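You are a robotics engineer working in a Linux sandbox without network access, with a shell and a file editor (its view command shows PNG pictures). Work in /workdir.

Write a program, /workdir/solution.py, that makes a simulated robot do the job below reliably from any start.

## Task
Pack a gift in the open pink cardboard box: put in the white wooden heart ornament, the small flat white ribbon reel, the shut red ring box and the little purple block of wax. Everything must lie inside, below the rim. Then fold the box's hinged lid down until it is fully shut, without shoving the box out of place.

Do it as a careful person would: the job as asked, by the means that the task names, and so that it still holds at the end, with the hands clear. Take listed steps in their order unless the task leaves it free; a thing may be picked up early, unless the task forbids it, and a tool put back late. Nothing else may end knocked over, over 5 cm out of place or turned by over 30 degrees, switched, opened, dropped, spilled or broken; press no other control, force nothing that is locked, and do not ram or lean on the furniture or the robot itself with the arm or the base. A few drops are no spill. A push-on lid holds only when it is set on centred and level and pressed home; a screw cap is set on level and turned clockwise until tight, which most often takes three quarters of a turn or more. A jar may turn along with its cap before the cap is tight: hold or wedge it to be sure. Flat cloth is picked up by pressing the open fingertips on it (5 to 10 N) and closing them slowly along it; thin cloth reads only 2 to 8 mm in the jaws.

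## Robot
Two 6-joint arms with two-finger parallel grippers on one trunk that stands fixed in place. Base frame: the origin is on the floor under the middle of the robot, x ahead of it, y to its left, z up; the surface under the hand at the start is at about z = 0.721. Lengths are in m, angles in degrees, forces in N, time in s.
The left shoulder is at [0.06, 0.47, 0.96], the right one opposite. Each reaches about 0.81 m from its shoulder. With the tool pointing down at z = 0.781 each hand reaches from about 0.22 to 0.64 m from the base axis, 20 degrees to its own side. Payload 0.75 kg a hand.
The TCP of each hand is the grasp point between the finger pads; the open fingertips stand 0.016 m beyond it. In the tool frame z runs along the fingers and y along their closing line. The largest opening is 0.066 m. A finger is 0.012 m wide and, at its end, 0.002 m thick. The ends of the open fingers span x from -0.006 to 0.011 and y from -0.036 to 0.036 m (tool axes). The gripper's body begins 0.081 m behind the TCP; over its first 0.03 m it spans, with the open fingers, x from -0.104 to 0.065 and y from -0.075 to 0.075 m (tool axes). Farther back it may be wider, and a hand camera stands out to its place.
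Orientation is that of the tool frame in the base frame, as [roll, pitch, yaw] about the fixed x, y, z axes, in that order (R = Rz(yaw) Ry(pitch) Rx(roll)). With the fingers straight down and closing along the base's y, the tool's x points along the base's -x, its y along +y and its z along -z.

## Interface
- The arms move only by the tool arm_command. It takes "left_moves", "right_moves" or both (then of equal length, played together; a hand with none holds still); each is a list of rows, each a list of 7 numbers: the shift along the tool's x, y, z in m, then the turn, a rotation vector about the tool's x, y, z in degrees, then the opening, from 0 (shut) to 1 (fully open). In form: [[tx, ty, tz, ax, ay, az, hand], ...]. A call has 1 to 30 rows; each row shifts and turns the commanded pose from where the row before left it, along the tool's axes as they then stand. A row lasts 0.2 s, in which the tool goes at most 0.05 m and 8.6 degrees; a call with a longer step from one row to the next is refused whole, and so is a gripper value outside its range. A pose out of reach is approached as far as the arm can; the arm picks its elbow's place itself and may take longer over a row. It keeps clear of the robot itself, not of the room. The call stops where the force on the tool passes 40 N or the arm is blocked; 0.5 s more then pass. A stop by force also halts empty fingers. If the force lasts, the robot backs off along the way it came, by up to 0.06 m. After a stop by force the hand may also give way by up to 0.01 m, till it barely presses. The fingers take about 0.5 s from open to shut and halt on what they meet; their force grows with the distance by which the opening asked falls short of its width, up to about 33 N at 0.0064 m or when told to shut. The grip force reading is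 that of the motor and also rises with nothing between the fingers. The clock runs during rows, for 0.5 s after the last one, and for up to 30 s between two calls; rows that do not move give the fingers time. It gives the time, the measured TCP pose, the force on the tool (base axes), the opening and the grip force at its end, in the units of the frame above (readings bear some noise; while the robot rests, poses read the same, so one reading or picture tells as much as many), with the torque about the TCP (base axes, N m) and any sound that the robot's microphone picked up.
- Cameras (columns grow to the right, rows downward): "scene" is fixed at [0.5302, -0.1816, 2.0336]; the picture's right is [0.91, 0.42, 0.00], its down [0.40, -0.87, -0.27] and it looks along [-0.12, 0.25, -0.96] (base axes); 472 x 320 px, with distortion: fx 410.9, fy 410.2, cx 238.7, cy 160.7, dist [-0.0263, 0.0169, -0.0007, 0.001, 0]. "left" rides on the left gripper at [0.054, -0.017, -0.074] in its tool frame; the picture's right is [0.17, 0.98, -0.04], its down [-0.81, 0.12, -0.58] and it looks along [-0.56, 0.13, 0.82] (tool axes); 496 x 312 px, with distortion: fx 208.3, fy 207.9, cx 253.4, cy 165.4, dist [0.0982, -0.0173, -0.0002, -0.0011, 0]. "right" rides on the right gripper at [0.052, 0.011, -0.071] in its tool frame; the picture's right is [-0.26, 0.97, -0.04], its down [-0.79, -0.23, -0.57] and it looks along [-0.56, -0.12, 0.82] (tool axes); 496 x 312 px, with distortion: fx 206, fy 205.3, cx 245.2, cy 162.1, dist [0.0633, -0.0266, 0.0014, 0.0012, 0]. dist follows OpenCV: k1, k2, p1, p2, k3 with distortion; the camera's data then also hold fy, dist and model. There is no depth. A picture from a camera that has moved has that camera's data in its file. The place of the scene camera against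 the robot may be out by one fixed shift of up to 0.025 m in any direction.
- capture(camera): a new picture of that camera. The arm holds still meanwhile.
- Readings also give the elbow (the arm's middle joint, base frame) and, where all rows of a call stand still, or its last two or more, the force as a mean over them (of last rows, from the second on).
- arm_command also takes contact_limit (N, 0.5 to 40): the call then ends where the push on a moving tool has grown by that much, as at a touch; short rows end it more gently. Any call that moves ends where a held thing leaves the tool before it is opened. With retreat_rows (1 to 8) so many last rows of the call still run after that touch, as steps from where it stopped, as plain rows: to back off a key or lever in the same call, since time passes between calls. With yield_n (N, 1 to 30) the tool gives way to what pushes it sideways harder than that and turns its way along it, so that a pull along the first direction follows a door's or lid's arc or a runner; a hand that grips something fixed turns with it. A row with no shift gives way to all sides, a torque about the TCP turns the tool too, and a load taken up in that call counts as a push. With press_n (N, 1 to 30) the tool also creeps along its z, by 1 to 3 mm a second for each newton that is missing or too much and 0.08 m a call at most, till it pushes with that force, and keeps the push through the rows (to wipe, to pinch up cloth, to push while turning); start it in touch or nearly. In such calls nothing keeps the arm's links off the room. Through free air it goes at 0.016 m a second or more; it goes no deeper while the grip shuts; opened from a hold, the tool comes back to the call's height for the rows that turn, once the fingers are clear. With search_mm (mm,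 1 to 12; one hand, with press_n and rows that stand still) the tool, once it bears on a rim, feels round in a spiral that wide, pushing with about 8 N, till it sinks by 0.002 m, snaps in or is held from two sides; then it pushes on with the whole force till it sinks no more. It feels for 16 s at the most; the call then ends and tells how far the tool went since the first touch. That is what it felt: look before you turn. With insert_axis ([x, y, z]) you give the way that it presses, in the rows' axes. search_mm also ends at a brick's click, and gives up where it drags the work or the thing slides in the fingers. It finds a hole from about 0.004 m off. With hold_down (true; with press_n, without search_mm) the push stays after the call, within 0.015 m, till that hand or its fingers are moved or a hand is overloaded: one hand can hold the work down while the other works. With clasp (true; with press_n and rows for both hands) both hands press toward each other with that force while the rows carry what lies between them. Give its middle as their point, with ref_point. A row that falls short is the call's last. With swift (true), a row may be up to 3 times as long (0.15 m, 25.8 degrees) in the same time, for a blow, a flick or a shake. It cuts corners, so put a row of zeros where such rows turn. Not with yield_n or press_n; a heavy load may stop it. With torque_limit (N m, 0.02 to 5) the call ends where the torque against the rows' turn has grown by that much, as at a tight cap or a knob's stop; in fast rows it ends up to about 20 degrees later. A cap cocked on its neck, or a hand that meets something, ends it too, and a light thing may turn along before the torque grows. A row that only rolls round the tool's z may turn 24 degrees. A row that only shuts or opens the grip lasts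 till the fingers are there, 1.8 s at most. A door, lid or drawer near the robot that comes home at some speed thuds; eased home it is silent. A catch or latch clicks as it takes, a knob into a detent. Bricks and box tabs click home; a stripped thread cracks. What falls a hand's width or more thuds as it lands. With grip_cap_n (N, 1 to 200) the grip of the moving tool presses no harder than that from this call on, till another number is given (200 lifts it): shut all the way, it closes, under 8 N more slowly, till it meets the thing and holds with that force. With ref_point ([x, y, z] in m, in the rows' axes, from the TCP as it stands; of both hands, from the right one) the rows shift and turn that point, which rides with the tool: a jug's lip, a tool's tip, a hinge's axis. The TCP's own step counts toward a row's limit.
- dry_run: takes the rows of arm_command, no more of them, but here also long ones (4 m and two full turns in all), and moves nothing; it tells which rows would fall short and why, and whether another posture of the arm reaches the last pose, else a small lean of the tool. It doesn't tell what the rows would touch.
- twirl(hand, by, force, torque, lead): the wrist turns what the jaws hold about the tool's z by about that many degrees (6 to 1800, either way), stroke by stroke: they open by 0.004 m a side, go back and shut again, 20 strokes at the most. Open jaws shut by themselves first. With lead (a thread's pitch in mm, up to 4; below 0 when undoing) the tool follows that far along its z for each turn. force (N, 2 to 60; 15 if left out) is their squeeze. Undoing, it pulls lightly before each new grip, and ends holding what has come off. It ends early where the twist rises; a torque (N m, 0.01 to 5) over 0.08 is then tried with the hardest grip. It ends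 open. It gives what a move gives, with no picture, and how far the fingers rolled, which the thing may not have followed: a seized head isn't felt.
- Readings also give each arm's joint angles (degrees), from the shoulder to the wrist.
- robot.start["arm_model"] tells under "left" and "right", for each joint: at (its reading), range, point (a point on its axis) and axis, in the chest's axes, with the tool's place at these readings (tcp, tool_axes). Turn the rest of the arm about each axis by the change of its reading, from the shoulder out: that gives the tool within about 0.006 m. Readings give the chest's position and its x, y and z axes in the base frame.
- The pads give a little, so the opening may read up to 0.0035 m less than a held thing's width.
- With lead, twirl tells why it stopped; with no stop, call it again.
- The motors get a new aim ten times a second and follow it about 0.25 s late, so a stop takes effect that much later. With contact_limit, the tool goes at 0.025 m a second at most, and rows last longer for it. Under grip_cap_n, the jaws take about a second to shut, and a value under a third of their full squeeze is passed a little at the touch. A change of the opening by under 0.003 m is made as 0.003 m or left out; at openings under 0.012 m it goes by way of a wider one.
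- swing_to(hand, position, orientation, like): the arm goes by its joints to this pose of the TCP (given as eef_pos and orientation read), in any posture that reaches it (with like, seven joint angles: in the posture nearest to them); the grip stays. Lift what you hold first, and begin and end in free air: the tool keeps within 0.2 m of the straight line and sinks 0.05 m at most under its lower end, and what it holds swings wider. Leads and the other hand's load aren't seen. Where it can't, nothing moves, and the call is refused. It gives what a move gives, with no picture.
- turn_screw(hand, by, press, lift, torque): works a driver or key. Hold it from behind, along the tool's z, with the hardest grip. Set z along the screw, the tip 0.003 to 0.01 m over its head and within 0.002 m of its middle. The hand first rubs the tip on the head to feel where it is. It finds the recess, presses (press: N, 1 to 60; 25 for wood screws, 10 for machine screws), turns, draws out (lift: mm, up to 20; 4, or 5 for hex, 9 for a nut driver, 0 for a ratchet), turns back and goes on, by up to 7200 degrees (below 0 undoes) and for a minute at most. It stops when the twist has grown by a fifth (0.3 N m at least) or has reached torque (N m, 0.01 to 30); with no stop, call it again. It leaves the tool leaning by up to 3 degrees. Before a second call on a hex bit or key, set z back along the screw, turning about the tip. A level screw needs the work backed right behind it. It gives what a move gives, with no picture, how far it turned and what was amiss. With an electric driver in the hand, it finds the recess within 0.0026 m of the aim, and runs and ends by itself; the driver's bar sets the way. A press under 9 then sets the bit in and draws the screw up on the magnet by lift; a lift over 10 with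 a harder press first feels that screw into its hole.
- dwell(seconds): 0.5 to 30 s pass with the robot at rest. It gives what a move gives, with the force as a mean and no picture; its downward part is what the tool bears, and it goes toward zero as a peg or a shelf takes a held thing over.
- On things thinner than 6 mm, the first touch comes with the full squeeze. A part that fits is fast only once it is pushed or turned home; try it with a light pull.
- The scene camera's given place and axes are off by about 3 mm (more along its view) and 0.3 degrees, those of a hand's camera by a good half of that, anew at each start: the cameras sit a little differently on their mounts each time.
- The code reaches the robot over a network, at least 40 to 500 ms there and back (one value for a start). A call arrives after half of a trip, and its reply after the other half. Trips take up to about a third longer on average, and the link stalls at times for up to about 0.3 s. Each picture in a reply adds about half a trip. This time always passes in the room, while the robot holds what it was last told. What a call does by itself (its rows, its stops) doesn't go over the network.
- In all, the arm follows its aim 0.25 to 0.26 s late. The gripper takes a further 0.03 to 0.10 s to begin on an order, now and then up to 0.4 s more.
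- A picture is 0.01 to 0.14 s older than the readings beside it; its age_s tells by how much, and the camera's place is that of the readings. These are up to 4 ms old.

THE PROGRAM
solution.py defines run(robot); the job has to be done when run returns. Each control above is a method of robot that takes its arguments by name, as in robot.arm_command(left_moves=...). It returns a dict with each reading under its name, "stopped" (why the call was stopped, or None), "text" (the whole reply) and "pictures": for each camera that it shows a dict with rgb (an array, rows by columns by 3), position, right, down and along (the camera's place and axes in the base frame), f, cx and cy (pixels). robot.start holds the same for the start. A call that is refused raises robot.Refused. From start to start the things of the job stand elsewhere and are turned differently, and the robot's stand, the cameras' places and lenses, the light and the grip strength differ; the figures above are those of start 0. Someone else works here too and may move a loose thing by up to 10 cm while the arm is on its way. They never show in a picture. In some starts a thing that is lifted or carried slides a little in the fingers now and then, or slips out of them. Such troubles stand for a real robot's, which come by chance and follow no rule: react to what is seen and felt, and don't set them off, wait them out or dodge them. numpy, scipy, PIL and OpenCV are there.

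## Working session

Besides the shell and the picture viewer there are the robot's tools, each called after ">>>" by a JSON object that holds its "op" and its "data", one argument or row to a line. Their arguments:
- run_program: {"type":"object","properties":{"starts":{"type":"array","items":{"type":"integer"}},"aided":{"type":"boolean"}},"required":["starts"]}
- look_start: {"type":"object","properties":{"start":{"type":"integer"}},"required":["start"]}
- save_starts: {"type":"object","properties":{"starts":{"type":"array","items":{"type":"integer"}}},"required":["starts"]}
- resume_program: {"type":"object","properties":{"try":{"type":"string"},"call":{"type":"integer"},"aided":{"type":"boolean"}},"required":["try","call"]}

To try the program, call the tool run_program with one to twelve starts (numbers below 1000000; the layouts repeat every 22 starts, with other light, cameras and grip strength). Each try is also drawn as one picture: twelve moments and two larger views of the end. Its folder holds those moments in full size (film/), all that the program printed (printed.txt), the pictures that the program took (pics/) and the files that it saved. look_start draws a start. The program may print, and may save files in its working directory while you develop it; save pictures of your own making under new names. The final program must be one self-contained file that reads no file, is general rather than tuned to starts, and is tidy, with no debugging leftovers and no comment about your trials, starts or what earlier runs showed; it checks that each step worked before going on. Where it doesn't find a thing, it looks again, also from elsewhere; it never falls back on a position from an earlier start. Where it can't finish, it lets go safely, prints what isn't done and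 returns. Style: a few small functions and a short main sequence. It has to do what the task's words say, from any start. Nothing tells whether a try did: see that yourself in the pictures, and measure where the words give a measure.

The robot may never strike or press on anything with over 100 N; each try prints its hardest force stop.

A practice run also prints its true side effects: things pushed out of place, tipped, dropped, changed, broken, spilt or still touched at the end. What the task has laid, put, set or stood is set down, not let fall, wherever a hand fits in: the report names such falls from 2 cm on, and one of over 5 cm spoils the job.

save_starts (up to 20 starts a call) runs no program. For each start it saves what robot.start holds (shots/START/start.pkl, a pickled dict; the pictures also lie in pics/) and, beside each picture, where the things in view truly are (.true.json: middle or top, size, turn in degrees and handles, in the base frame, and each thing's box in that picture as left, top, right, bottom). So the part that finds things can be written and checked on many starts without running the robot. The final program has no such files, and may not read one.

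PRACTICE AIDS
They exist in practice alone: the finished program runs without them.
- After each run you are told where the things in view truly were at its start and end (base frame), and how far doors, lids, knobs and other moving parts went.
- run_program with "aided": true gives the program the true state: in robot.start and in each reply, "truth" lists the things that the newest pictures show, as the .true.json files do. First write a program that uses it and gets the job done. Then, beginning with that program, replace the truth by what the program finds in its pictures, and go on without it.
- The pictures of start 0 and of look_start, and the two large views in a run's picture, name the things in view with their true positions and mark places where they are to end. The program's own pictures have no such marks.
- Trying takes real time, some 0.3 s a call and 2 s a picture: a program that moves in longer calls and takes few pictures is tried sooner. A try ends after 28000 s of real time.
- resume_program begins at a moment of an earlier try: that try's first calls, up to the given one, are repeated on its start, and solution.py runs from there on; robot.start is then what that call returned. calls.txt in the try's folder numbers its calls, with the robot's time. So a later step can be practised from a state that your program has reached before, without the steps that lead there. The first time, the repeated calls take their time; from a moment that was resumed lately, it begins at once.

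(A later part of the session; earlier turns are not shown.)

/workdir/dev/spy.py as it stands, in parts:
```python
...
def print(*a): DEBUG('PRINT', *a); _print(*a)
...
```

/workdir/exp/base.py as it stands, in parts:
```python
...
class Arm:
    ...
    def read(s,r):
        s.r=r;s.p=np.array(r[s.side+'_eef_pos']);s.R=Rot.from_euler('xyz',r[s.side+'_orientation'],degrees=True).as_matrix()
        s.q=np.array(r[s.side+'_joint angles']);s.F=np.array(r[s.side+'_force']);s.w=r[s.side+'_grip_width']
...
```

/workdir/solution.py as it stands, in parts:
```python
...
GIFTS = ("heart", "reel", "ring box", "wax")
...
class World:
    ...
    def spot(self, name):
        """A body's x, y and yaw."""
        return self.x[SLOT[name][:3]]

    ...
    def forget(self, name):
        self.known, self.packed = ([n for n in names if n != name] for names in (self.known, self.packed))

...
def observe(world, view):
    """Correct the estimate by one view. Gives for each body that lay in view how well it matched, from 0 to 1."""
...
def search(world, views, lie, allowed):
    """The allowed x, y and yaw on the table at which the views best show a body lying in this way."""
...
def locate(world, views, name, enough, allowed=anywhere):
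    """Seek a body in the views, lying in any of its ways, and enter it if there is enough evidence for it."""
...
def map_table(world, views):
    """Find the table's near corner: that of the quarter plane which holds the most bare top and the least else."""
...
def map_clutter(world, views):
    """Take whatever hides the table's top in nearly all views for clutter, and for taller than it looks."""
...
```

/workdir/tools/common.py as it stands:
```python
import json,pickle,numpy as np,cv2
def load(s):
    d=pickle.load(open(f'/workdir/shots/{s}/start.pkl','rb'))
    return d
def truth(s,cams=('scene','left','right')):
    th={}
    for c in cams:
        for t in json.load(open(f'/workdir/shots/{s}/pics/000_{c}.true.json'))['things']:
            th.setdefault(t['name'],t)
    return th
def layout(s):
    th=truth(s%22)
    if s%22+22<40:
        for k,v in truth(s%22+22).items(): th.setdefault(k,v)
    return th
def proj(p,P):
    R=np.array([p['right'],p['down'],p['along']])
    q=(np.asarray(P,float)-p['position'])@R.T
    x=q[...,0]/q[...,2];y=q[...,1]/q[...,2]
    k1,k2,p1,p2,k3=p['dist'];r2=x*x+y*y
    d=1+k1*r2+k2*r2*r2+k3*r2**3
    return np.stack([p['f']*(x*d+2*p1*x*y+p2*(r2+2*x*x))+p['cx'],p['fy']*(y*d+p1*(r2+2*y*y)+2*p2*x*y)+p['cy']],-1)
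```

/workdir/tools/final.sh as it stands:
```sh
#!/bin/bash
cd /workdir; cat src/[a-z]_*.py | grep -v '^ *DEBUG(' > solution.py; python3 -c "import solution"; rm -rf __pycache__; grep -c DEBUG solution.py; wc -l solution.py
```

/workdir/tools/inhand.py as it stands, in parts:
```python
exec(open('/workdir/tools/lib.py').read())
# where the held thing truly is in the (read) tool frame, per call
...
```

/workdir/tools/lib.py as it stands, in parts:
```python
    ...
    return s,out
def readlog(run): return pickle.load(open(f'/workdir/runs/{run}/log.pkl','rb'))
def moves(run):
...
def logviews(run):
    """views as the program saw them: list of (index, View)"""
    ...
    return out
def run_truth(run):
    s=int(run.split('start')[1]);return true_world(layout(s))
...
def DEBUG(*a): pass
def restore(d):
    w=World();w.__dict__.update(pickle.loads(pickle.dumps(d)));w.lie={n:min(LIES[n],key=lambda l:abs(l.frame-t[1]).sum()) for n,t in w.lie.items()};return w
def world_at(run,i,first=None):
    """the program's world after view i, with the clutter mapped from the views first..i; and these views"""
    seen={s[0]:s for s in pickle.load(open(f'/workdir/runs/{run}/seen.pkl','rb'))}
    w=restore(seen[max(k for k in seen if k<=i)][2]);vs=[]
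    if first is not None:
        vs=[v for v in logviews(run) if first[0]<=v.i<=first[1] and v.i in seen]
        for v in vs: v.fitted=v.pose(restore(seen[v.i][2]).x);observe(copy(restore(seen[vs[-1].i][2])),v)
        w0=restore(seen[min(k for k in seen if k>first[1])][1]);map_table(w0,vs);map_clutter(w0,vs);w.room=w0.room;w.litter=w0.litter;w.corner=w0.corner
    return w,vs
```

```bash
cd /workdir && export OMP_NUM_THREADS=1; bash tools/final.sh; awk 'length>130' solution.py | wc -l; cp solution.py /tmp/final_v2.py; cat > /tmp/t67.py <<'E'
import sys,pickle,re
exec(open(sys.argv[1]).read());lib=open('/workdir/tools/lib.py').read()
exec(lib[lib.index('def readlog'):lib.index('def run_truth')]);exec(lib[lib.index('def restore'):lib.index('def world_at')])
for run in ('029_start104','029_start109'):
    i=int(re.search(r'\[(\d+)\] locate heart',open(f'/workdir/runs/{run}/notes.txt').read()).group(1))
    seen={s[0]:s for s in pickle.load(open(f'/workdir/runs/{run}/seen.pkl','rb'))}
    vs=[v for v in logviews(run) if v.i<=i and v.i in seen];w=restore(seen[i][2])
    for v in vs: observe(copy(w),v)
    map_table(w,vs)
    for n in GIFTS[::-1]: w.forget(n);locate(w,vs,n,1)
    map_clutter(w,vs);print(run,[(w.spot(n)[:2]*1e3).round(1).tolist() for n in GIFTS],w.corner[:2,3].round(3),round(w.room.sum(),2),round(w.litter.sum(),2))
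E
python3 /tmp/t67.py /tmp/final_v1.py >/tmp/o1 2>&1 & python3 /tmp/t67.py /tmp/final_v2.py >/tmp/o2 2>&1; wait; cat /tmp/o1 /tmp/o2 | cut -c1-200; md5sum solution.py
```

```text
0
1629 solution.py
0
029_start104 [[638.6, -242.6], [614.6, -94.3], [438.4, -126.1], [367.8, -37.9]] [0.219 0.027] 268506.48 5821.26
029_start109 [[387.0, -212.0], [331.1, 70.3], [290.4, -133.0], [299.9, -37.6]] [0.271 0.283] 255002.31 5501.08
029_start104 [[638.6, -242.6], [614.6, -94.3], [438.4, -126.1], [367.8, -37.9]] [0.219 0.027] 268506.48 5821.26
029_start109 [[387.0, -212.0], [331.1, 70.3], [290.4, -133.0], [299.9, -37.6]] [0.271 0.283] 255002.31 5501.08
a070eb4981d67797c767a866e4533863  solution.py
```

>>> {"op": "run_program", "data": {
  "starts": [330,331,332,333,336,338]
}}

```text
start 330: the program ran to its end; ended at 426 s after 183 calls; force stops 0; side effects: none; picture: runs/031_start330/film.png
truly, at the start (base frame, m): heart ornament middle [0.322, -0.046, 0.763], turned -33.0 degrees; shoe box middle [0.645, 0.192, 0.769], turned 164.0 degrees; ribbon reel middle [0.294, 0.062, 0.728], turned 72.0 degrees; ring box middle [0.426, 0.257, 0.731], turned 92.0 degrees; wax melt middle [0.308, 0.285, 0.728], turned -173.0 degrees; shoe box lid middle [0.599, 0.032, 0.967], turned to 98.0 degrees (shut 0.0, open 105.0); punch lever middle [0.34, -0.246, 0.919], turned to -0.0 degrees (shut 0.0, open 35.0); punch ram middle [0.339, -0.197, 0.81], slid to -0.0 (shut 0.0, open 0.016)
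truly, at the end (base frame, m): shoe box middle [0.646, 0.192, 0.769], turned 164.0 degrees; shoe box lid middle [0.648, 0.199, 0.818], turned to -0.0 degrees (shut 0.0, open 105.0); punch lever middle [0.34, -0.246, 0.919], turned to -0.0 degrees (shut 0.0, open 35.0)
truly, parts that move: shoe box lid turns from 0 (shut) to 105 (open) degrees: 98 at the start, -0 to 98 on the way, -0 at the end; punch lever turns from 0 (shut) to 35 (open) degrees: -0 at the start, -0 to -0 on the way, -0 at the end; punch ram slides from 0 (shut) to 16 (open) mm: -0 at the start, -0 to -0 on the way, -0 at the end; ring box lid turns from 0 (shut) to 105 (open) degrees: -0 at the start, -0 to -0 on the way, -0 at the end; label printer print button slides from 0 (shut) to 3 (open) mm: -0 at the start, -0 to -0 on the way, -0 at the end; label printer lid turns from 0 (shut) to 105 (open) degrees: -0 at the start, -0 to -0 on the way, -0 at the end; counting money box lid turns from 0 (shut) to 105 (open) degrees: -0 at the start, -0 to -0 on the way, -0 at the end; label printer power button slides from 0 (shut) to 3 (open) mm: -0 at the start, -0 to -0 on the way, -0 at the end

start 331: the program ran to its end; ended at 679 s after 277 calls; force stops 0; side effects: none; picture: runs/031_start331/film.png
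truly, at the start (base frame, m): heart ornament middle [0.675, -0.159, 0.761], turned -116.0 degrees; shoe box middle [0.651, 0.133, 0.767], turned 152.0 degrees; ribbon reel middle [0.609, -0.132, 0.727], turned 39.0 degrees; ring box middle [0.472, -0.031, 0.73], turned -174.0 degrees; wax melt middle [0.433, 0.155, 0.727], turned -154.0 degrees; shoe box lid middle [0.564, -0.031, 0.962], turned to 105.0 degrees (shut 0.0, open 105.0)
truly, at the end (base frame, m): shoe box middle [0.651, 0.133, 0.767], turned 152.0 degrees; shoe box lid middle [0.654, 0.139, 0.816], turned to -0.0 degrees (shut 0.0, open 105.0)
truly, parts that move: shoe box lid turns from 0 (shut) to 105 (open) degrees: 105 at the start, -0 to 105 on the way, -0 at the end; ring box lid turns from 0 (shut) to 105 (open) degrees: -0 at the start, -0 to -0 on the way, -0 at the end; punch lever turns from 0 (shut) to 35 (open) degrees: -0 at the start, -0 to -0 on the way, -0 at the end; punch ram slides from 0 (shut) to 16 (open) mm: -0 at the start, -0 to -0 on the way, -0 at the end; label printer lid turns from 0 (shut) to 105 (open) degrees: -0 at the start, -0 to -0 on the way, -0 at the end; label printer print button slides from 0 (shut) to 3 (open) mm: -0 at the start, -0 to -0 on the way, -0 at the end; counting money box lid turns from 0 (shut) to 105 (open) degrees: -0 at the start, -0 to -0 on the way, -0 at the end; left armrest turns from 0 (shut) to 90 (open) degrees: -0 at the start, -0 to -0 on the way, -0 at the end

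start 332: the program ran to its end; ended at 599 s after 253 calls; force stops 0; side effects: none; picture: runs/031_start332/film.png
truly, at the start (base frame, m): heart ornament middle [0.637, -0.179, 0.767], turned -173.0 degrees; shoe box middle [0.578, 0.15, 0.773], turned 160.0 degrees; ribbon reel middle [0.529, -0.142, 0.732], turned 165.0 degrees; ring box middle [0.461, -0.027, 0.735], turned -93.0 degrees; wax melt middle [0.407, 0.019, 0.732], turned 145.0 degrees; shoe box lid middle [0.516, -0.025, 0.967], turned to 105.0 degrees (shut 0.0, open 105.0)
truly, at the end (base frame, m): shoe box middle [0.579, 0.15, 0.773], turned 160.0 degrees; shoe box lid middle [0.581, 0.156, 0.822], turned to -0.0 degrees (shut 0.0, open 105.0)
truly, parts that move: shoe box lid turns from 0 (shut) to 105 (open) degrees: 105 at the start, -0 to 105 on the way, -0 at the end; ring box lid turns from 0 (shut) to 105 (open) degrees: -0 at the start, -0 to -0 on the way, -0 at the end; punch lever turns from 0 (shut) to 35 (open) degrees: -0 at the start, -0 to -0 on the way, -0 at the end; punch ram slides from 0 (shut) to 16 (open) mm: -0 at the start, -0 to -0 on the way, -0 at the end; label printer lid turns from 0 (shut) to 105 (open) degrees: -0 at the start, -0 to -0 on the way, -0 at the end; counting money box lid turns from 0 (shut) to 105 (open) degrees: -0 at the start, -0 to -0 on the way, -0 at the end; label printer print button slides from 0 (shut) to 3 (open) mm: -0 at the start, -0 to -0 on the way, -0 at the end; label printer power button slides from 0 (shut) to 3 (open) mm: -0 at the start, -0 to -0 on the way, -0 at the end

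start 333: the program ran to its end; ended at 489 s after 202 calls; force stops 0; side effects: none; picture: runs/031_start333/film.png
truly, at the start (base frame, m): heart ornament middle [0.304, -0.205, 0.754], turned -34.0 degrees; shoe box middle [0.566, 0.026, 0.76], turned -140.0 degrees; ribbon reel middle [0.284, -0.124, 0.719], turned -13.0 degrees; ring box middle [0.306, 0.006, 0.722], turned 65.0 degrees; wax melt middle [0.29, 0.141, 0.719], turned -40.0 degrees; shoe box lid middle [0.685, -0.116, 0.955], turned to 105.0 degrees (shut 0.0, open 105.0); punch lever middle [0.326, -0.447, 0.91], turned to -0.0 degrees (shut 0.0, open 35.0)
truly, at the end (base frame, m): shoe box middle [0.566, 0.025, 0.76], turned -140.0 degrees; shoe box lid middle [0.562, 0.031, 0.809], turned to -0.0 degrees (shut 0.0, open 105.0); punch lever middle [0.326, -0.447, 0.91], turned to -0.0 degrees (shut 0.0, open 35.0); punch ram middle [0.327, -0.399, 0.801], slid to -0.0 (shut 0.0, open 0.016)
truly, parts that move: shoe box lid turns from 0 (shut) to 105 (open) degrees: 105 at the start, -0 to 105 on the way, -0 at the end; punch lever turns from 0 (shut) to 35 (open) degrees: -0 at the start, -0 to -0 on the way, -0 at the end; punch ram slides from 0 (shut) to 16 (open) mm: -0 at the start, -0 to -0 on the way, -0 at the end; ring box lid turns from 0 (shut) to 105 (open) degrees: -0 at the start, -0 to -0 on the way, -0 at the end; label printer lid turns from 0 (shut) to 105 (open) degrees: -0 at the start, -0 to -0 on the way, -0 at the end; counting money box lid turns from 0 (shut) to 105 (open) degrees: -0 at the start, -0 to -0 on the way, -0 at the end; bobble remover power slides from 0 (shut) to 14 (open) mm: -0 at the start, -0 to -0 on the way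, -0 at the end; cordless clothes steamer power slides from 0 (shut) to 14 (open) mm: 0 at the start, 0 to 0 on the way, 0 at the end
Trouble: the box has moved

start 336: the program ran to its end; ended at 561 s after 259 calls; force stops 0; side effects: none; picture: runs/031_start336/film.png
truly, at the start (base frame, m): heart ornament middle [0.696, -0.197, 0.768], turned -151.0 degrees; shoe box middle [0.606, 0.147, 0.774], turned 164.0 degrees; ribbon reel middle [0.41, 0.03, 0.734], turned 61.0 degrees; ring box middle [0.434, -0.058, 0.737], turned 177.0 degrees; wax melt middle [0.592, -0.168, 0.734], turned 46.0 degrees; shoe box lid middle [0.56, -0.013, 0.973], turned to 97.7 degrees (shut 0.0, open 105.0)
truly, at the end (base frame, m): shoe box middle [0.607, 0.144, 0.774], turned 164.0 degrees; shoe box lid middle [0.609, 0.151, 0.823], turned to -0.0 degrees (shut 0.0, open 105.0)
truly, parts that move: shoe box lid turns from 0 (shut) to 105 (open) degrees: 97.7 at the start, -0 to 97.7 on the way, -0 at the end; ring box lid turns from 0 (shut) to 105 (open) degrees: -0 at the start, -0 to -0 on the way, -0 at the end; punch lever turns from 0 (shut) to 35 (open) degrees: -0 at the start, -0 to -0 on the way, -0 at the end; punch ram slides from 0 (shut) to 16 (open) mm: -0 at the start, -0 to -0 on the way, -0 at the end; label printer lid turns from 0 (shut) to 105 (open) degrees: -0 at the start, -0 to -0 on the way, -0 at the end; label printer print button slides from 0 (shut) to 3 (open) mm: -0 at the start, -0 to -0 on the way, -0 at the end; label printer power button slides from 0 (shut) to 3 (open) mm: -0 at the start, -0 to -0 on the way, -0 at the end; counting money box lid turns from 0 (shut) to 105 (open) degrees: -0 at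 the start, -0 to -0 on the way, -0 at the end

start 338: the program ran to its end; ended at 659 s after 270 calls; force stops 0; side effects: none; picture: runs/031_start338/film.png
truly, at the start (base frame, m): heart ornament middle [0.432, -0.192, 0.766], turned -16.0 degrees; shoe box middle [0.536, -0.042, 0.773], turned 60.0 degrees; ribbon reel middle [0.356, -0.101, 0.732], turned 167.0 degrees; ring box middle [0.427, 0.174, 0.735], turned -22.0 degrees; wax melt middle [0.313, 0.181, 0.732], turned 85.0 degrees; shoe box lid middle [0.388, 0.042, 0.971], turned to 99.0 degrees (shut 0.0, open 105.0); punch lever middle [0.318, -0.399, 0.923], turned to -0.0 degrees (shut 0.0, open 35.0); leather punch press middle [0.318, -0.388, 0.786], turned 0.0 degrees; label printer lid middle [0.444, -0.291, 0.795], turned to -0.0 degrees (shut 0.0, open 105.0); leather tab middle [0.407, -0.461, 0.727], turned 0.0 degrees
truly, at the end (base frame, m): shoe box middle [0.536, -0.042, 0.773], turned 60.0 degrees; ring box middle [0.473, 0.036, 0.739], turned -177.0 degrees; wax melt middle [0.578, -0.012, 0.736], turned 25.0 degrees; shoe box lid middle [0.542, -0.046, 0.822], turned to -0.0 degrees (shut 0.0, open 105.0); punch lever middle [0.318, -0.399, 0.923], turned to -0.0 degrees (shut 0.0, open 35.0); punch ram middle [0.318, -0.351, 0.813], slid to -0.0 (shut 0.0, open 0.016)
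truly, parts that move: shoe box lid turns from 0 (shut) to 105 (open) degrees: 99 at the start, -0 to 99 on the way, -0 at the end; punch lever turns from 0 (shut) to 35 (open) degrees: -0 at the start, -0 to -0 on the way, -0 at the end; label printer lid turns from 0 (shut) to 105 (open) degrees: -0 at the start, -0 to -0 on the way, -0 at the end; ring box lid turns from 0 (shut) to 105 (open) degrees: -0 at the start, -0 to 0.1 on the way, -0 at the end; punch ram slides from 0 (shut) to 16 (open) mm: -0 at the start, -0 to -0 on the way, -0 at the end; counting money box lid turns from 0 (shut) to 105 (open) degrees: -0 at the start, -0 to -0 on the way, -0 at the end; bobble remover power slides from 0 (shut) to 14 (open) mm: -0 at the start, -0 to -0 on the way, -0 at the end; label printer power button slides from 0 (shut) to 3 (open) mm: -0 at the start, -0 to -0 on the way, -0 at the end
Trouble: the reel is not where it was
Trouble: the fingers do not get down to the ring box
```

```bash
cd /workdir && cat > tools/contents.py <<'E'
# per run: the last scene picture with the lid open (cropped to the box), the hand picture before it, and the last scene picture
import sys,glob,json,cv2,numpy as np
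sys.path.insert(0,'/workdir/tools');from common import layout,proj
rows=[]
for d in sorted(glob.glob(f'/workdir/runs/{sys.argv[1]}*')):
    s=int(d.split('start')[1]);P=sorted(glob.glob(d+'/pics/*.png'));kind=''.join('s' if 'scene' in p else 'h' for p in P)
    i=kind.rindex('hhhhs')+4;j=kind.rindex('s')
    def crop(p):
        c=json.load(open(p[:-4]+'.json'));u=proj(c,layout(s)['shoe box']['centre'])
        return cv2.resize(cv2.getRectSubPix(cv2.imread(p),(140,140),tuple(map(float,u))),(190,190),interpolation=cv2.INTER_CUBIC)
    r=np.hstack([crop(P[i]),cv2.resize(cv2.imread(P[i-int((sys.argv+[1])[2])]),(302,190),interpolation=cv2.INTER_AREA),crop(P[j])]);cv2.putText(r,str(s),(3,16),0,.6,(0,255,255),2);rows.append(r)
rows+=[rows[0]*0]*(len(rows)%2)
cv2.imwrite('/workdir/view/a.png',np.vstack([np.hstack(rows[k:k+2]) for k in range(0,len(rows),2)]))
E
python3 tools/contents.py 031
```

```text
(no output)
```

View /workdir/view/a.png

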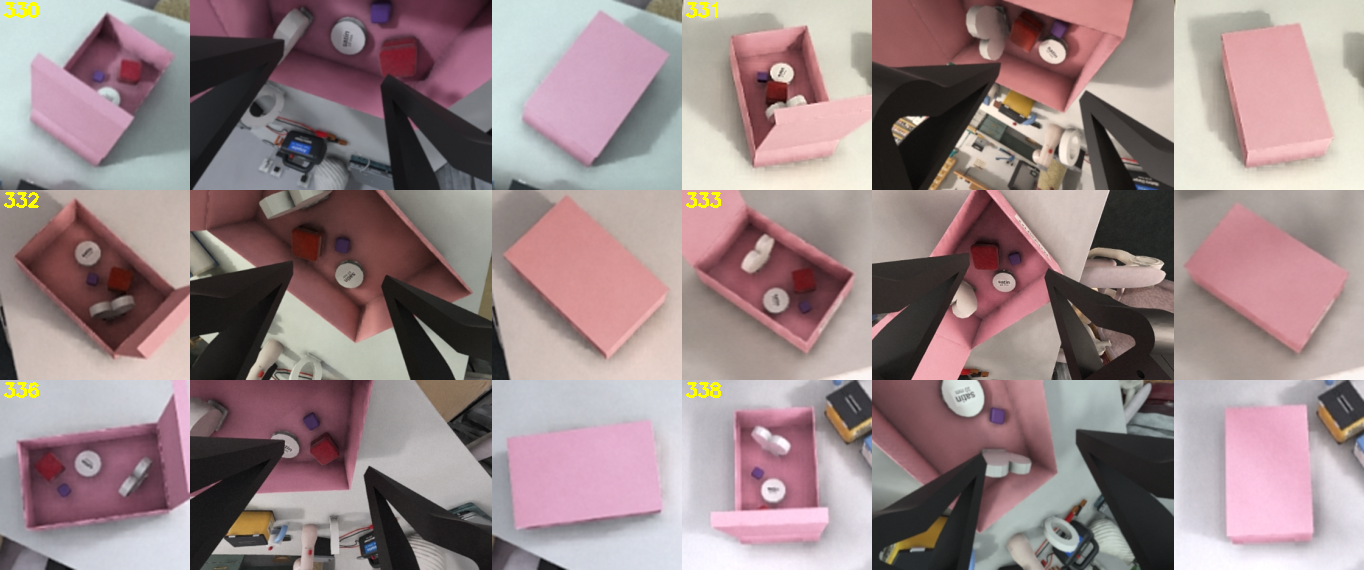

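```bash
cd /workdir && for s in 333 338; do ls runs/031_start$s/pics | grep png | sed 's/_\(.\).*/\1/; s/^0*//' | tr '\n' ' '; echo; awk '{printf "%s", ($4=="capture")?"["$1"]":($4=="swing_to")?"S":"."}' runs/031_start$s/calls.txt | cut -c1-700; echo; done
```

```text
l r s 6s 8l 11l 15r 17r 22l 24l 27l 31l 35r 38r 40r 43r 46s 47r 49s 50r 56s 58s 59r 74r 78s 79l 81s 82l 91s 93s 94l 105l 108s 109l 111s 112l 117s 119s 120l 131l 133l 135l 138s 139l 141s 142l 149s 152s 153l 164l 166l 168l 170l 173l 175l 177l 179l 181l 183l 186l 188s 190l 195s 198s 200l 205s 214s 216l 219s 226s 228l 
..SS[5].[7].[9]..[12].[14]..[17].[19].[21]..[24]..[27].[29].[31].[33].[35][36].[38][39]....[44].[46][47]...........[59]..[62][63].[65][66].......[74].[76][77].........[87].[89][90].[92][93]....[98].[100][101].........[111].[113].[115].[117][118].[120][121]......[128]..[131][132].........[142].[144].[146].[148].[150].[152].[154].[156].[158].[160].[162].[164].[166]...[170]..[173].[175]...[179].......[187].[189]..[192]......[199].[201].

l r s 6s 8l 11l 15r 17r 23l 26l 29l 31l 35r 38r 41r 44r 47s 48r 50s 51r 57s 59s 60r 72r 74r 77s 78r 80s 81r 85s 87l 91l 93l 96l 99r 102r 104r 106r 109s 110r 112s 113r 119s 121s 122r 131r 134s 135l 137s 138l 145s 148s 149l 161l 164s 165r 167s 168r 176s 178l 180l 182l 184l 188r 190r 192r 195r 197s 198r 200s 201r 210s 213s 214r 224r 227r 229r 231s 232r 234s 235r 242s 245s 246r 254r 256r 258r 260r 263r 265s 267r 271s 279s 281r 284s 294s 296r 
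..SS[5].[7].[9]..[12].[14]...[18].[20].[22].[24]..[27].[29].[31].[33].[35][36].[38][39]....[44].[46][47].........[57].[59].[61][62].[64][65]..[68].[70]..[73].[75].[77]..[80].[82].[84].[86].[88][89].[91][92].....[98].[100][101].......[109]..[112][113].[115][116]......[123]..[126][127]..........[138]..[141][142].[144][145]......S[153].[155].[157].[159].[161]..[164].[166].[168].[170].[172][173].[175][176]........[185]..[188][189].........[199].[201].[203].[205][206].[208][209]......[216]..[219][220].......[228].[230].[232].[234].[236].[238].[240]...[244].......[252].[254]..[257].........[267].[269].
```

```bash
cd /workdir && python3 - <<'E'
import cv2,glob,numpy as np
ims=[]
for s,l in ((333,(188,195,205)),(338,(165,168,167,198,201,176))):
    for i in l:
        im=cv2.imread(glob.glob(f'runs/031_start{s}/pics/{i:03d}_*.png')[0]);im=cv2.resize(im,(465,300),interpolation=cv2.INTER_AREA);cv2.putText(im,f'{s}:{i}',(3,16),0,.6,(0,255,255),2);ims.append(im)
cv2.imwrite('view/a.png',np.vstack([np.hstack(ims[k:k+3]) for k in (0,3,6)]))
E
sed -n 145,154p runs/031_start338/calls.txt | tr '\n' ';'; ls runs/031_start338/film | tr '\n' ' '
```

```text
145 360.7 s capture;146 362.8 s arm_command;147 365.0 s arm_command;148 366.9 s arm_command;149 369.5 s arm_command;150 372.4 s arm_command;151 378.0 s arm_command;152 378.9 s swing_to;153 379.0 s capture;154 383.9 s arm_command;00_0s.png 01_35s.png 02_113s.png 03_149s.png 04_188s.png 05_257s.png 06_357s.png 07_444s.png 08_506s.png 09_534s.png 10_618s.png 11_659s.png 
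```

View /workdir/view/a.png

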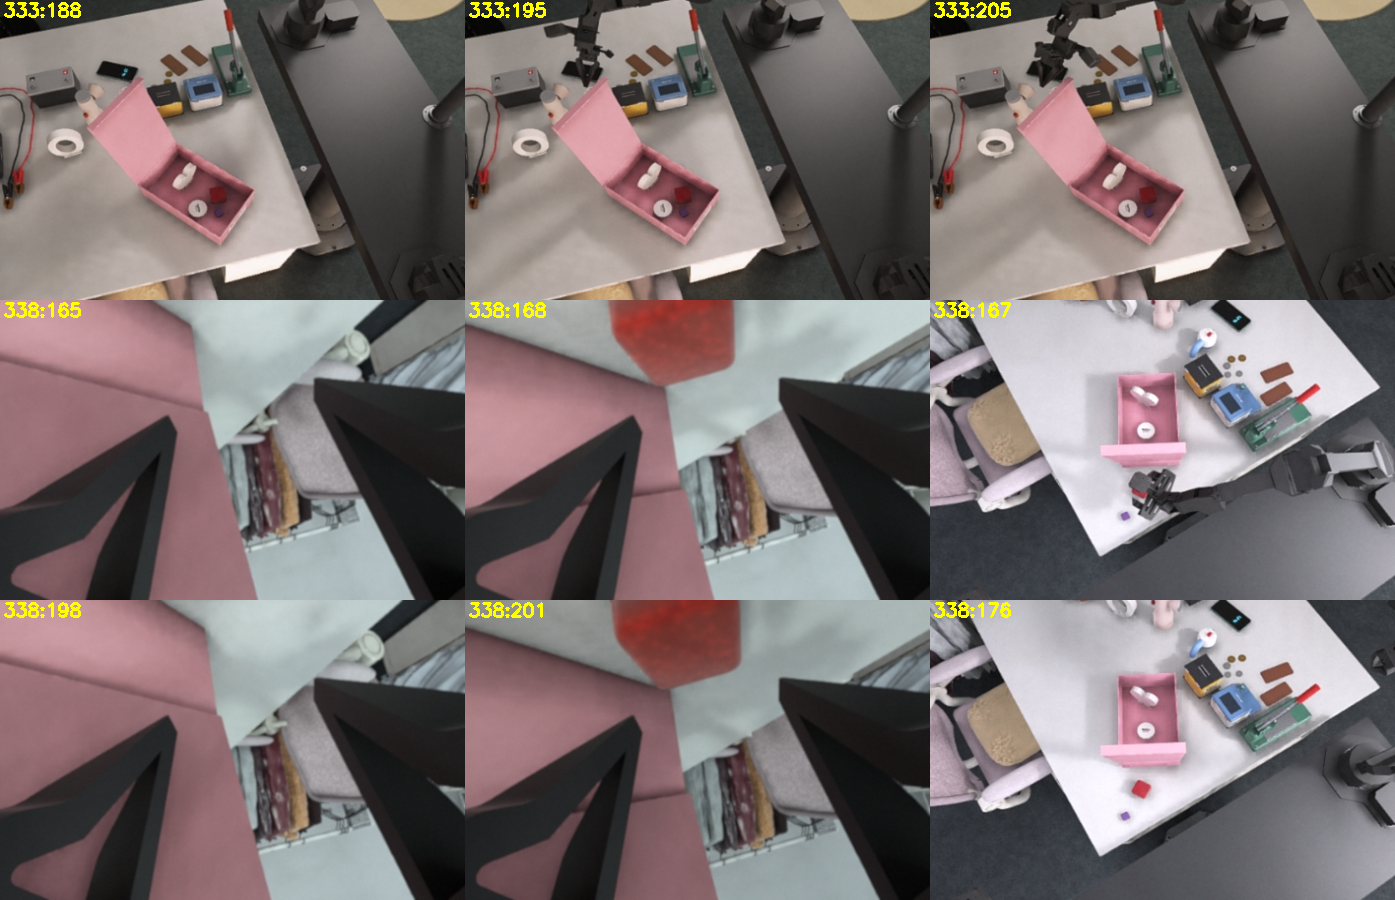

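>>> {"op": "run_program", "data": {
  "starts": [334,335,337,339,341,344,345,346,349,350]
}}

```text
start 334: the program ran to its end; ended at 960 s after 372 calls; force stops 0; side effects: wood heart was dropped, not set down; heart ornament was let fall 14 cm into its place; picture: runs/032_start334/film.png
truly, at the start (base frame, m): heart ornament middle [0.548, 0.078, 0.757], turned -125.0 degrees; shoe box middle [0.448, 0.37, 0.763], turned -81.0 degrees; ribbon reel middle [0.404, 0.036, 0.723], turned 15.0 degrees; ring box middle [0.338, 0.092, 0.726], turned -55.0 degrees; wax melt middle [0.246, 0.199, 0.723], turned 41.0 degrees; shoe box lid middle [0.631, 0.398, 0.958], turned to 105.0 degrees (shut 0.0, open 105.0)
truly, at the end (base frame, m): shoe box middle [0.453, 0.362, 0.763], turned -83.0 degrees; shoe box lid middle [0.446, 0.361, 0.812], turned to -0.0 degrees (shut 0.0, open 105.0)
truly, parts that move: shoe box lid turns from 0 (shut) to 105 (open) degrees: 105 at the start, -0 to 105 on the way, -0 at the end; ring box lid turns from 0 (shut) to 105 (open) degrees: -0 at the start, -0 to -0 on the way, -0 at the end; punch lever turns from 0 (shut) to 35 (open) degrees: -0 at the start, -0 to -0 on the way, -0 at the end; label printer lid turns from 0 (shut) to 105 (open) degrees: -0 at the start, -0 to -0 on the way, -0 at the end; punch ram slides from 0 (shut) to 16 (open) mm: -0 at the start, -0 to -0 on the way, -0 at the end; counting money box lid turns from 0 (shut) to 105 (open) degrees: -0 at the start, -0 to -0 on the way, -0 at the end; label printer print button slides from 0 (shut) to 3 (open) mm: -0 at the start, -0 to -0 on the way, -0 at the end; label printer power button slides from 0 (shut) to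 3 (open) mm: -0 at the start, -0 to -0 on the way, -0 at the end
Trouble: the heart slipped out of the fingers
Trouble: the fingers missed the heart
Trouble: the heart slipped out of the fingers
Trouble: the fingers missed the heart
Trouble: the reel slipped out of the fingers
Trouble: the reel slipped out of the fingers

start 335: the program ran to its end; ended at 440 s after 192 calls; force stops 0; side effects: none; picture: runs/032_start335/film.png
truly, at the start (base frame, m): heart ornament middle [0.363, -0.282, 0.759], turned 25.0 degrees; shoe box middle [0.513, 0.028, 0.765], turned -16.0 degrees; ribbon reel middle [0.44, -0.176, 0.724], turned 29.0 degrees; wax melt middle [0.353, 0.059, 0.724], turned 158.0 degrees; shoe box lid middle [0.56, 0.196, 0.962], turned to 100.5 degrees (shut 0.0, open 105.0); punch lever middle [0.304, -0.492, 0.915], turned to -0.0 degrees (shut 0.0, open 35.0); punch ram middle [0.309, -0.444, 0.805], slid to -0.0 (shut 0.0, open 0.016); label printer lid middle [0.44, -0.397, 0.787], turned to -0.0 degrees (shut 0.0, open 105.0); leather punch press middle [0.305, -0.481, 0.778], turned -6.0 degrees; label printer middle [0.437, -0.424, 0.748], turned -6.0 degrees
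truly, at the end (base frame, m): shoe box middle [0.514, 0.029, 0.765], turned -15.0 degrees; shoe box lid middle [0.512, 0.022, 0.814], turned to -0.0 degrees (shut 0.0, open 105.0); punch lever middle [0.304, -0.492, 0.915], turned to -0.0 degrees (shut 0.0, open 35.0)
truly, parts that move: shoe box lid turns from 0 (shut) to 105 (open) degrees: 100.5 at the start, -0 to 100.6 on the way, -0 at the end; punch lever turns from 0 (shut) to 35 (open) degrees: -0 at the start, -0 to -0 on the way, -0 at the end; punch ram slides from 0 (shut) to 16 (open) mm: -0 at the start, -0 to -0 on the way, -0 at the end; label printer lid turns from 0 (shut) to 105 (open) degrees: -0 at the start, -0 to -0 on the way, -0 at the end; ring box lid turns from 0 (shut) to 105 (open) degrees: -0 at the start, -0 to -0 on the way, -0 at the end; counting money box lid turns from 0 (shut) to 105 (open) degrees: -0 at the start, -0 to -0 on the way, -0 at the end; bobble remover power slides from 0 (shut) to 14 (open) mm: -0 at the start, -0 to -0 on the way, -0 at the end; label printer power button slides from 0 (shut) to 3 (open) mm: -0 at the start, -0 to -0 on the way, -0 at the end

start 337: the program ran to its end; ended at 526 s after 234 calls; force stops 0; side effects: none; picture: runs/032_start337/film.png
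truly, at the start (base frame, m): heart ornament middle [0.469, -0.269, 0.764], turned -156.0 degrees; shoe box middle [0.559, -0.014, 0.77], turned -33.0 degrees; ribbon reel middle [0.35, 0.086, 0.729], turned 158.0 degrees; ring box middle [0.35, -0.028, 0.732], turned -40.0 degrees; wax melt middle [0.305, -0.119, 0.729], turned -84.0 degrees; shoe box lid middle [0.659, 0.142, 0.965], turned to 105.0 degrees (shut 0.0, open 105.0); punch lever middle [0.305, -0.464, 0.92], turned to -0.0 degrees (shut 0.0, open 35.0); punch ram middle [0.31, -0.415, 0.811], slid to -0.0 (shut 0.0, open 0.016); label printer lid middle [0.442, -0.371, 0.792], turned to -0.0 degrees (shut 0.0, open 105.0); leather punch press middle [0.306, -0.453, 0.783], turned -7.0 degrees; label printer middle [0.439, -0.397, 0.753], turned -7.0 degrees; label printer print button middle [0.472, -0.455, 0.744], slid to -0.0 (shut 0.0, open 0.003)
truly, at the end (base frame, m): heart ornament middle [0.627, 0.064, 0.768], turned 178.0 degrees; shoe box middle [0.563, -0.011, 0.77], turned -32.0 degrees; ribbon reel middle [0.533, -0.038, 0.733], turned -179.0 degrees; ring box middle [0.601, -0.02, 0.736], turned 24.0 degrees; wax melt middle [0.578, -0.078, 0.733], turned -77.0 degrees; shoe box lid middle [0.559, -0.017, 0.819], turned to -0.0 degrees (shut 0.0, open 105.0); punch lever middle [0.305, -0.464, 0.92], turned to -0.0 degrees (shut 0.0, open 35.0); punch ram middle [0.31, -0.415, 0.811], slid to -0.0 (shut 0.0, open 0.016)
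truly, parts that move: shoe box lid turns from 0 (shut) to 105 (open) degrees: 105 at the start, -0 to 105 on the way, -0 at the end; punch lever turns from 0 (shut) to 35 (open) degrees: -0 at the start, -0 to -0 on the way, -0 at the end; punch ram slides from 0 (shut) to 16 (open) mm: -0 at the start, -0 to -0 on the way, -0 at the end; label printer lid turns from 0 (shut) to 105 (open) degrees: -0 at the start, -0 to -0 on the way, -0 at the end; label printer print button slides from 0 (shut) to 3 (open) mm: -0 at the start, -0 to -0 on the way, -0 at the end; ring box lid turns from 0 (shut) to 105 (open) degrees: -0 at the start, -0 to -0 on the way, -0 at the end; counting money box lid turns from 0 (shut) to 105 (open) degrees: -0 at the start, -0 to -0 on the way, -0 at the end; bobble remover power slides from 0 (shut) to 14 (open) mm: -0 at the start, -0 to -0 on the way, -0 at the end
Trouble: the wax is not where it was

start 339: the program ran to its end; ended at 493 s after 214 calls; force stops 0; side effects: none; picture: runs/032_start339/film.png
truly, at the start (base frame, m): heart ornament middle [0.466, -0.068, 0.762], turned -173.0 degrees; shoe box middle [0.643, 0.187, 0.768], turned -31.0 degrees; ribbon reel middle [0.304, 0.055, 0.727], turned 147.0 degrees; ring box middle [0.308, 0.196, 0.73], turned 87.0 degrees; wax melt middle [0.312, 0.265, 0.727], turned -37.0 degrees; shoe box lid middle [0.732, 0.338, 0.965], turned to 101.4 degrees (shut 0.0, open 105.0); punch lever middle [0.326, -0.272, 0.918], turned to -0.0 degrees (shut 0.0, open 35.0); punch ram middle [0.329, -0.223, 0.809], slid to -0.0 (shut 0.0, open 0.016); ring box lid middle [0.308, 0.196, 0.752], turned to -0.0 degrees (shut 0.0, open 105.0)
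truly, at the end (base frame, m): shoe box middle [0.644, 0.186, 0.768], turned -30.0 degrees; shoe box lid middle [0.64, 0.18, 0.817], turned to -0.0 degrees (shut 0.0, open 105.0); punch lever middle [0.326, -0.272, 0.918], turned to -0.0 degrees (shut 0.0, open 35.0)
truly, parts that move: shoe box lid turns from 0 (shut) to 105 (open) degrees: 101.4 at the start, -0 to 101.4 on the way, -0 at the end; punch lever turns from 0 (shut) to 35 (open) degrees: -0 at the start, -0 to -0 on the way, -0 at the end; punch ram slides from 0 (shut) to 16 (open) mm: -0 at the start, -0 to -0 on the way, -0 at the end; ring box lid turns from 0 (shut) to 105 (open) degrees: -0 at the start, -0 to -0 on the way, -0 at the end; label printer lid turns from 0 (shut) to 105 (open) degrees: -0 at the start, -0 to -0 on the way, -0 at the end; counting money box lid turns from 0 (shut) to 105 (open) degrees: -0 at the start, -0 to -0 on the way, -0 at the end; counting money box clear button slides from 0 (shut) to 3 (open) mm: -0 at the start, -0 to -0 on the way, -0 at the end; bobble remover power slides from 0 (shut) to 14 (open) mm: -0 at the start, -0 to -0 on the way, -0 at the end
Trouble: the box has moved

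start 341: the program ran to its end; ended at 837 s after 313 calls; force stops 0; side effects: none; picture: runs/032_start341/film.png
truly, at the start (base frame, m): heart ornament middle [0.639, -0.206, 0.768], turned -41.0 degrees; shoe box middle [0.624, 0.09, 0.774], turned 160.0 degrees; ribbon reel middle [0.413, 0.056, 0.734], turned 47.0 degrees; ring box middle [0.448, -0.078, 0.737], turned 116.0 degrees; wax melt middle [0.577, -0.227, 0.734], turned -178.0 degrees; shoe box lid middle [0.561, -0.077, 0.971], turned to 102.4 degrees (shut 0.0, open 105.0)
truly, at the end (base frame, m): shoe box middle [0.627, 0.089, 0.774], turned 159.0 degrees; shoe box lid middle [0.629, 0.096, 0.823], turned to -0.0 degrees (shut 0.0, open 105.0)
truly, parts that move: shoe box lid turns from 0 (shut) to 105 (open) degrees: 102.4 at the start, 0 to 102.4 on the way, -0 at the end; ring box lid turns from 0 (shut) to 105 (open) degrees: -0 at the start, -0 to -0 on the way, -0 at the end; punch lever turns from 0 (shut) to 35 (open) degrees: -0 at the start, -0 to -0 on the way, -0 at the end; punch ram slides from 0 (shut) to 16 (open) mm: -0 at the start, -0 to -0 on the way, -0 at the end; label printer lid turns from 0 (shut) to 105 (open) degrees: -0 at the start, -0 to -0 on the way, -0 at the end; counting money box lid turns from 0 (shut) to 105 (open) degrees: -0 at the start, -0 to -0 on the way, -0 at the end; label printer print button slides from 0 (shut) to 3 (open) mm: -0 at the start, -0 to -0 on the way, -0 at the end; left armrest turns from 0 (shut) to 90 (open) degrees: -0 at the start, -0 to -0 on the way, -0 at the end
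Trouble: the wax is not where it was

start 344: the program ran to its end; ended at 476 s after 203 calls; force stops 0; side effects: none; picture: runs/032_start344/film.png
truly, at the start (base frame, m): heart ornament middle [0.403, -0.208, 0.763], turned -142.0 degrees; shoe box middle [0.445, 0.147, 0.77], turned -163.0 degrees; ribbon reel middle [0.335, -0.058, 0.729], turned -149.0 degrees; ring box middle [0.29, 0.052, 0.732], turned 159.0 degrees; wax melt middle [0.267, 0.142, 0.729], turned 56.0 degrees; shoe box lid middle [0.498, -0.031, 0.964], turned to 105.0 degrees (shut 0.0, open 105.0); punch lever middle [0.359, -0.391, 0.92], turned to -0.0 degrees (shut 0.0, open 35.0); punch ram middle [0.355, -0.342, 0.81], slid to -0.0 (shut 0.0, open 0.016); leather punch press middle [0.358, -0.38, 0.783], turned 5.0 degrees; label printer lid middle [0.475, -0.272, 0.792], turned to -0.0 degrees (shut 0.0, open 105.0)
truly, at the end (base frame, m): shoe box middle [0.445, 0.146, 0.77], turned -163.0 degrees; shoe box lid middle [0.443, 0.153, 0.819], turned to -0.0 degrees (shut 0.0, open 105.0); punch lever middle [0.359, -0.391, 0.92], turned to -0.0 degrees (shut 0.0, open 35.0); punch ram middle [0.355, -0.342, 0.81], slid to -0.0 (shut 0.0, open 0.016)
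truly, parts that move: shoe box lid turns from 0 (shut) to 105 (open) degrees: 105 at the start, 0 to 105 on the way, -0 at the end; punch lever turns from 0 (shut) to 35 (open) degrees: -0 at the start, -0 to -0 on the way, -0 at the end; punch ram slides from 0 (shut) to 16 (open) mm: -0 at the start, -0 to -0 on the way, -0 at the end; label printer lid turns from 0 (shut) to 105 (open) degrees: -0 at the start, -0 to -0 on the way, -0 at the end; ring box lid turns from 0 (shut) to 105 (open) degrees: -0 at the start, -0 to 0.1 on the way, -0 at the end; counting money box lid turns from 0 (shut) to 105 (open) degrees: -0 at the start, -0 to -0 on the way, -0 at the end; label printer print button slides from 0 (shut) to 3 (open) mm: -0 at the start, -0 to -0 on the way, -0 at the end; bobble remover power slides from 0 (shut) to 14 (open) mm: -0 at the start, -0 to -0 on the way, -0 at the end
Trouble: the ring box is not where it was

start 345: the program ran to its end; ended at 487 s after 205 calls; force stops 0; side effects: none; picture: runs/032_start345/film.png
truly, at the start (base frame, m): heart ornament middle [0.424, -0.272, 0.753], turned -171.0 degrees; shoe box middle [0.61, -0.064, 0.76], turned 18.0 degrees; ribbon reel middle [0.373, -0.183, 0.719], turned -101.0 degrees; ring box middle [0.364, -0.091, 0.722], turned 63.0 degrees; wax melt middle [0.357, 0.058, 0.719], turned -178.0 degrees; shoe box lid middle [0.554, 0.105, 0.956], turned to 102.2 degrees (shut 0.0, open 105.0); punch lever middle [0.349, -0.501, 0.91], turned to -0.0 degrees (shut 0.0, open 35.0)
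truly, at the end (base frame, m): heart ornament middle [0.595, -0.004, 0.757], turned -160.0 degrees; shoe box middle [0.613, -0.062, 0.76], turned 19.0 degrees; ribbon reel middle [0.62, -0.137, 0.723], turned 23.0 degrees; wax melt middle [0.595, -0.096, 0.723], turned 107.0 degrees; shoe box lid middle [0.615, -0.069, 0.809], turned to -0.0 degrees (shut 0.0, open 105.0); punch lever middle [0.349, -0.501, 0.91], turned to -0.0 degrees (shut 0.0, open 35.0); punch ram middle [0.353, -0.453, 0.8], slid to -0.0 (shut 0.0, open 0.016)
truly, parts that move: shoe box lid turns from 0 (shut) to 105 (open) degrees: 102.2 at the start, -0 to 102.3 on the way, -0 at the end; punch lever turns from 0 (shut) to 35 (open) degrees: -0 at the start, -0 to -0 on the way, -0 at the end; punch ram slides from 0 (shut) to 16 (open) mm: -0 at the start, -0 to -0 on the way, -0 at the end; ring box lid turns from 0 (shut) to 105 (open) degrees: -0 at the start, -0 to -0 on the way, -0 at the end; label printer lid turns from 0 (shut) to 105 (open) degrees: -0 at the start, -0 to -0 on the way, -0 at the end; counting money box lid turns from 0 (shut) to 105 (open) degrees: -0 at the start, -0 to -0 on the way, -0 at the end; bobble remover power slides from 0 (shut) to 14 (open) mm: -0 at the start, -0 to -0 on the way, -0 at the end; label printer print button slides from 0 (shut) to 3 (open) mm: -0 at the start, -0 to -0 on the way, -0 at the end

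start 346: the program ran to its end; ended at 856 s after 306 calls; force stops 1, the hardest at 40 N; side effects: none; picture: runs/032_start346/film.png
truly, at the start (base frame, m): heart ornament middle [0.639, -0.25, 0.758], turned -106.0 degrees; shoe box middle [0.531, 0.068, 0.765], turned -44.0 degrees; ribbon reel middle [0.617, -0.102, 0.724], turned -141.0 degrees; ring box middle [0.441, -0.133, 0.727], turned -73.0 degrees; wax melt middle [0.372, -0.044, 0.724], turned -70.0 degrees; shoe box lid middle [0.66, 0.201, 0.959], turned to 105.0 degrees (shut 0.0, open 105.0)
truly, at the end (base frame, m): shoe box middle [0.53, 0.066, 0.765], turned -44.0 degrees; shoe box lid middle [0.525, 0.061, 0.814], turned to -0.0 degrees (shut 0.0, open 105.0)
truly, parts that move: shoe box lid turns from 0 (shut) to 105 (open) degrees: 105 at the start, -0 to 105 on the way, -0 at the end; ring box lid turns from 0 (shut) to 105 (open) degrees: -0 at the start, -0 to -0 on the way, -0 at the end; left armrest turns from 0 (shut) to 90 (open) degrees: -0 at the start, -0 to -0 on the way, -0 at the end; punch lever turns from 0 (shut) to 35 (open) degrees: -0 at the start, -0 to -0 on the way, -0 at the end; label printer lid turns from 0 (shut) to 105 (open) degrees: -0 at the start, -0 to -0 on the way, -0 at the end; punch ram slides from 0 (shut) to 16 (open) mm: -0 at the start, -0 to -0 on the way, -0 at the end; counting money box lid turns from 0 (shut) to 105 (open) degrees: -0 at the start, -0 to -0 on the way, -0 at the end; bobble remover power slides from 0 (shut) to 14 (open) mm: -0 at the start, -0 to -0 on the way, -0 at the end
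Trouble: not packed: heart
Trouble: the heart is not where it was

start 349: the program ran to its end; ended at 431 s after 191 calls; force stops 0; side effects: none; picture: runs/032_start349/film.png
truly, at the start (base frame, m): heart ornament middle [0.313, -0.206, 0.766], turned 82.0 degrees; shoe box middle [0.583, -0.049, 0.772], turned 4.0 degrees; ribbon reel middle [0.328, -0.037, 0.731], turned -72.0 degrees; wax melt middle [0.366, -0.097, 0.731], turned 90.0 degrees; shoe box lid middle [0.569, 0.125, 0.969], turned to 100.6 degrees (shut 0.0, open 105.0); punch lever middle [0.317, -0.438, 0.922], turned to -0.0 degrees (shut 0.0, open 35.0); punch ram middle [0.319, -0.39, 0.812], slid to -0.0 (shut 0.0, open 0.016); label printer lid middle [0.447, -0.358, 0.794], turned to -0.0 degrees (shut 0.0, open 105.0); leather punch press middle [0.317, -0.427, 0.785], turned -3.0 degrees; label printer middle [0.447, -0.384, 0.755], turned -1.0 degrees
truly, at the end (base frame, m): heart ornament middle [0.583, 0.017, 0.77], turned -160.0 degrees; shoe box middle [0.584, -0.046, 0.772], turned 4.0 degrees; ribbon reel middle [0.624, -0.045, 0.735], turned -170.0 degrees; wax melt middle [0.555, -0.107, 0.735], turned -175.0 degrees; shoe box lid middle [0.584, -0.053, 0.821], turned to -0.0 degrees (shut 0.0, open 105.0); punch lever middle [0.317, -0.438, 0.922], turned to -0.0 degrees (shut 0.0, open 35.0); punch ram middle [0.319, -0.39, 0.812], slid to -0.0 (shut 0.0, open 0.016)
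truly, parts that move: shoe box lid turns from 0 (shut) to 105 (open) degrees: 100.6 at the start, -0 to 100.6 on the way, -0 at the end; punch lever turns from 0 (shut) to 35 (open) degrees: -0 at the start, -0 to -0 on the way, -0 at the end; punch ram slides from 0 (shut) to 16 (open) mm: -0 at the start, -0 to -0 on the way, -0 at the end; label printer lid turns from 0 (shut) to 105 (open) degrees: -0 at the start, -0 to -0 on the way, -0 at the end; ring box lid turns from 0 (shut) to 105 (open) degrees: -0 at the start, -0 to -0 on the way, -0 at the end; counting money box lid turns from 0 (shut) to 105 (open) degrees: -0 at the start, -0 to -0 on the way, -0 at the end; cordless clothes steamer power slides from 0 (shut) to 14 (open) mm: 0 at the start, 0 to 0 on the way, 0 at the end; bobble remover power slides from 0 (shut) to 14 (open) mm: 0 at the start, 0 to 0 on the way, 0 at the end

start 350: the program ran to its end; ended at 554 s after 220 calls; force stops 0; side effects: none; picture: runs/032_start350/film.png
truly, at the start (base frame, m): heart ornament middle [0.328, -0.323, 0.758], turned 64.0 degrees; shoe box middle [0.572, 0.026, 0.764], turned -19.0 degrees; ribbon reel middle [0.344, -0.2, 0.723], turned 17.0 degrees; ring box middle [0.336, 0.09, 0.726], turned -21.0 degrees; wax melt middle [0.321, -0.052, 0.723], turned 52.0 degrees; shoe box lid middle [0.626, 0.183, 0.963], turned to 97.5 degrees (shut 0.0, open 105.0); punch lever middle [0.399, -0.516, 0.914], turned to -0.0 degrees (shut 0.0, open 35.0)
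truly, at the end (base frame, m): shoe box middle [0.577, 0.03, 0.764], turned -19.0 degrees; shoe box lid middle [0.575, 0.024, 0.813], turned to -0.0 degrees (shut 0.0, open 105.0); punch lever middle [0.399, -0.516, 0.914], turned to -0.0 degrees (shut 0.0, open 35.0); punch ram middle [0.387, -0.469, 0.805], slid to -0.0 (shut 0.0, open 0.016)
truly, parts that move: shoe box lid turns from 0 (shut) to 105 (open) degrees: 97.5 at the start, -0 to 97.6 on the way, -0 at the end; punch lever turns from 0 (shut) to 35 (open) degrees: -0 at the start, -0 to -0 on the way, -0 at the end; punch ram slides from 0 (shut) to 16 (open) mm: -0 at the start, -0 to -0 on the way, -0 at the end; ring box lid turns from 0 (shut) to 105 (open) degrees: -0 at the start, -0 to -0 on the way, -0 at the end; label printer lid turns from 0 (shut) to 105 (open) degrees: -0 at the start, -0 to -0 on the way, -0 at the end; counting money box lid turns from 0 (shut) to 105 (open) degrees: -0 at the start, -0 to -0 on the way, -0 at the end; bobble remover power slides from 0 (shut) to 14 (open) mm: -0 at the start, -0 to -0 on the way, -0 at the end; label printer print button slides from 0 (shut) to 3 (open) mm: -0 at the start, -0 to -0 on the way, -0 at the end
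Trouble: the heart is not where it was
```

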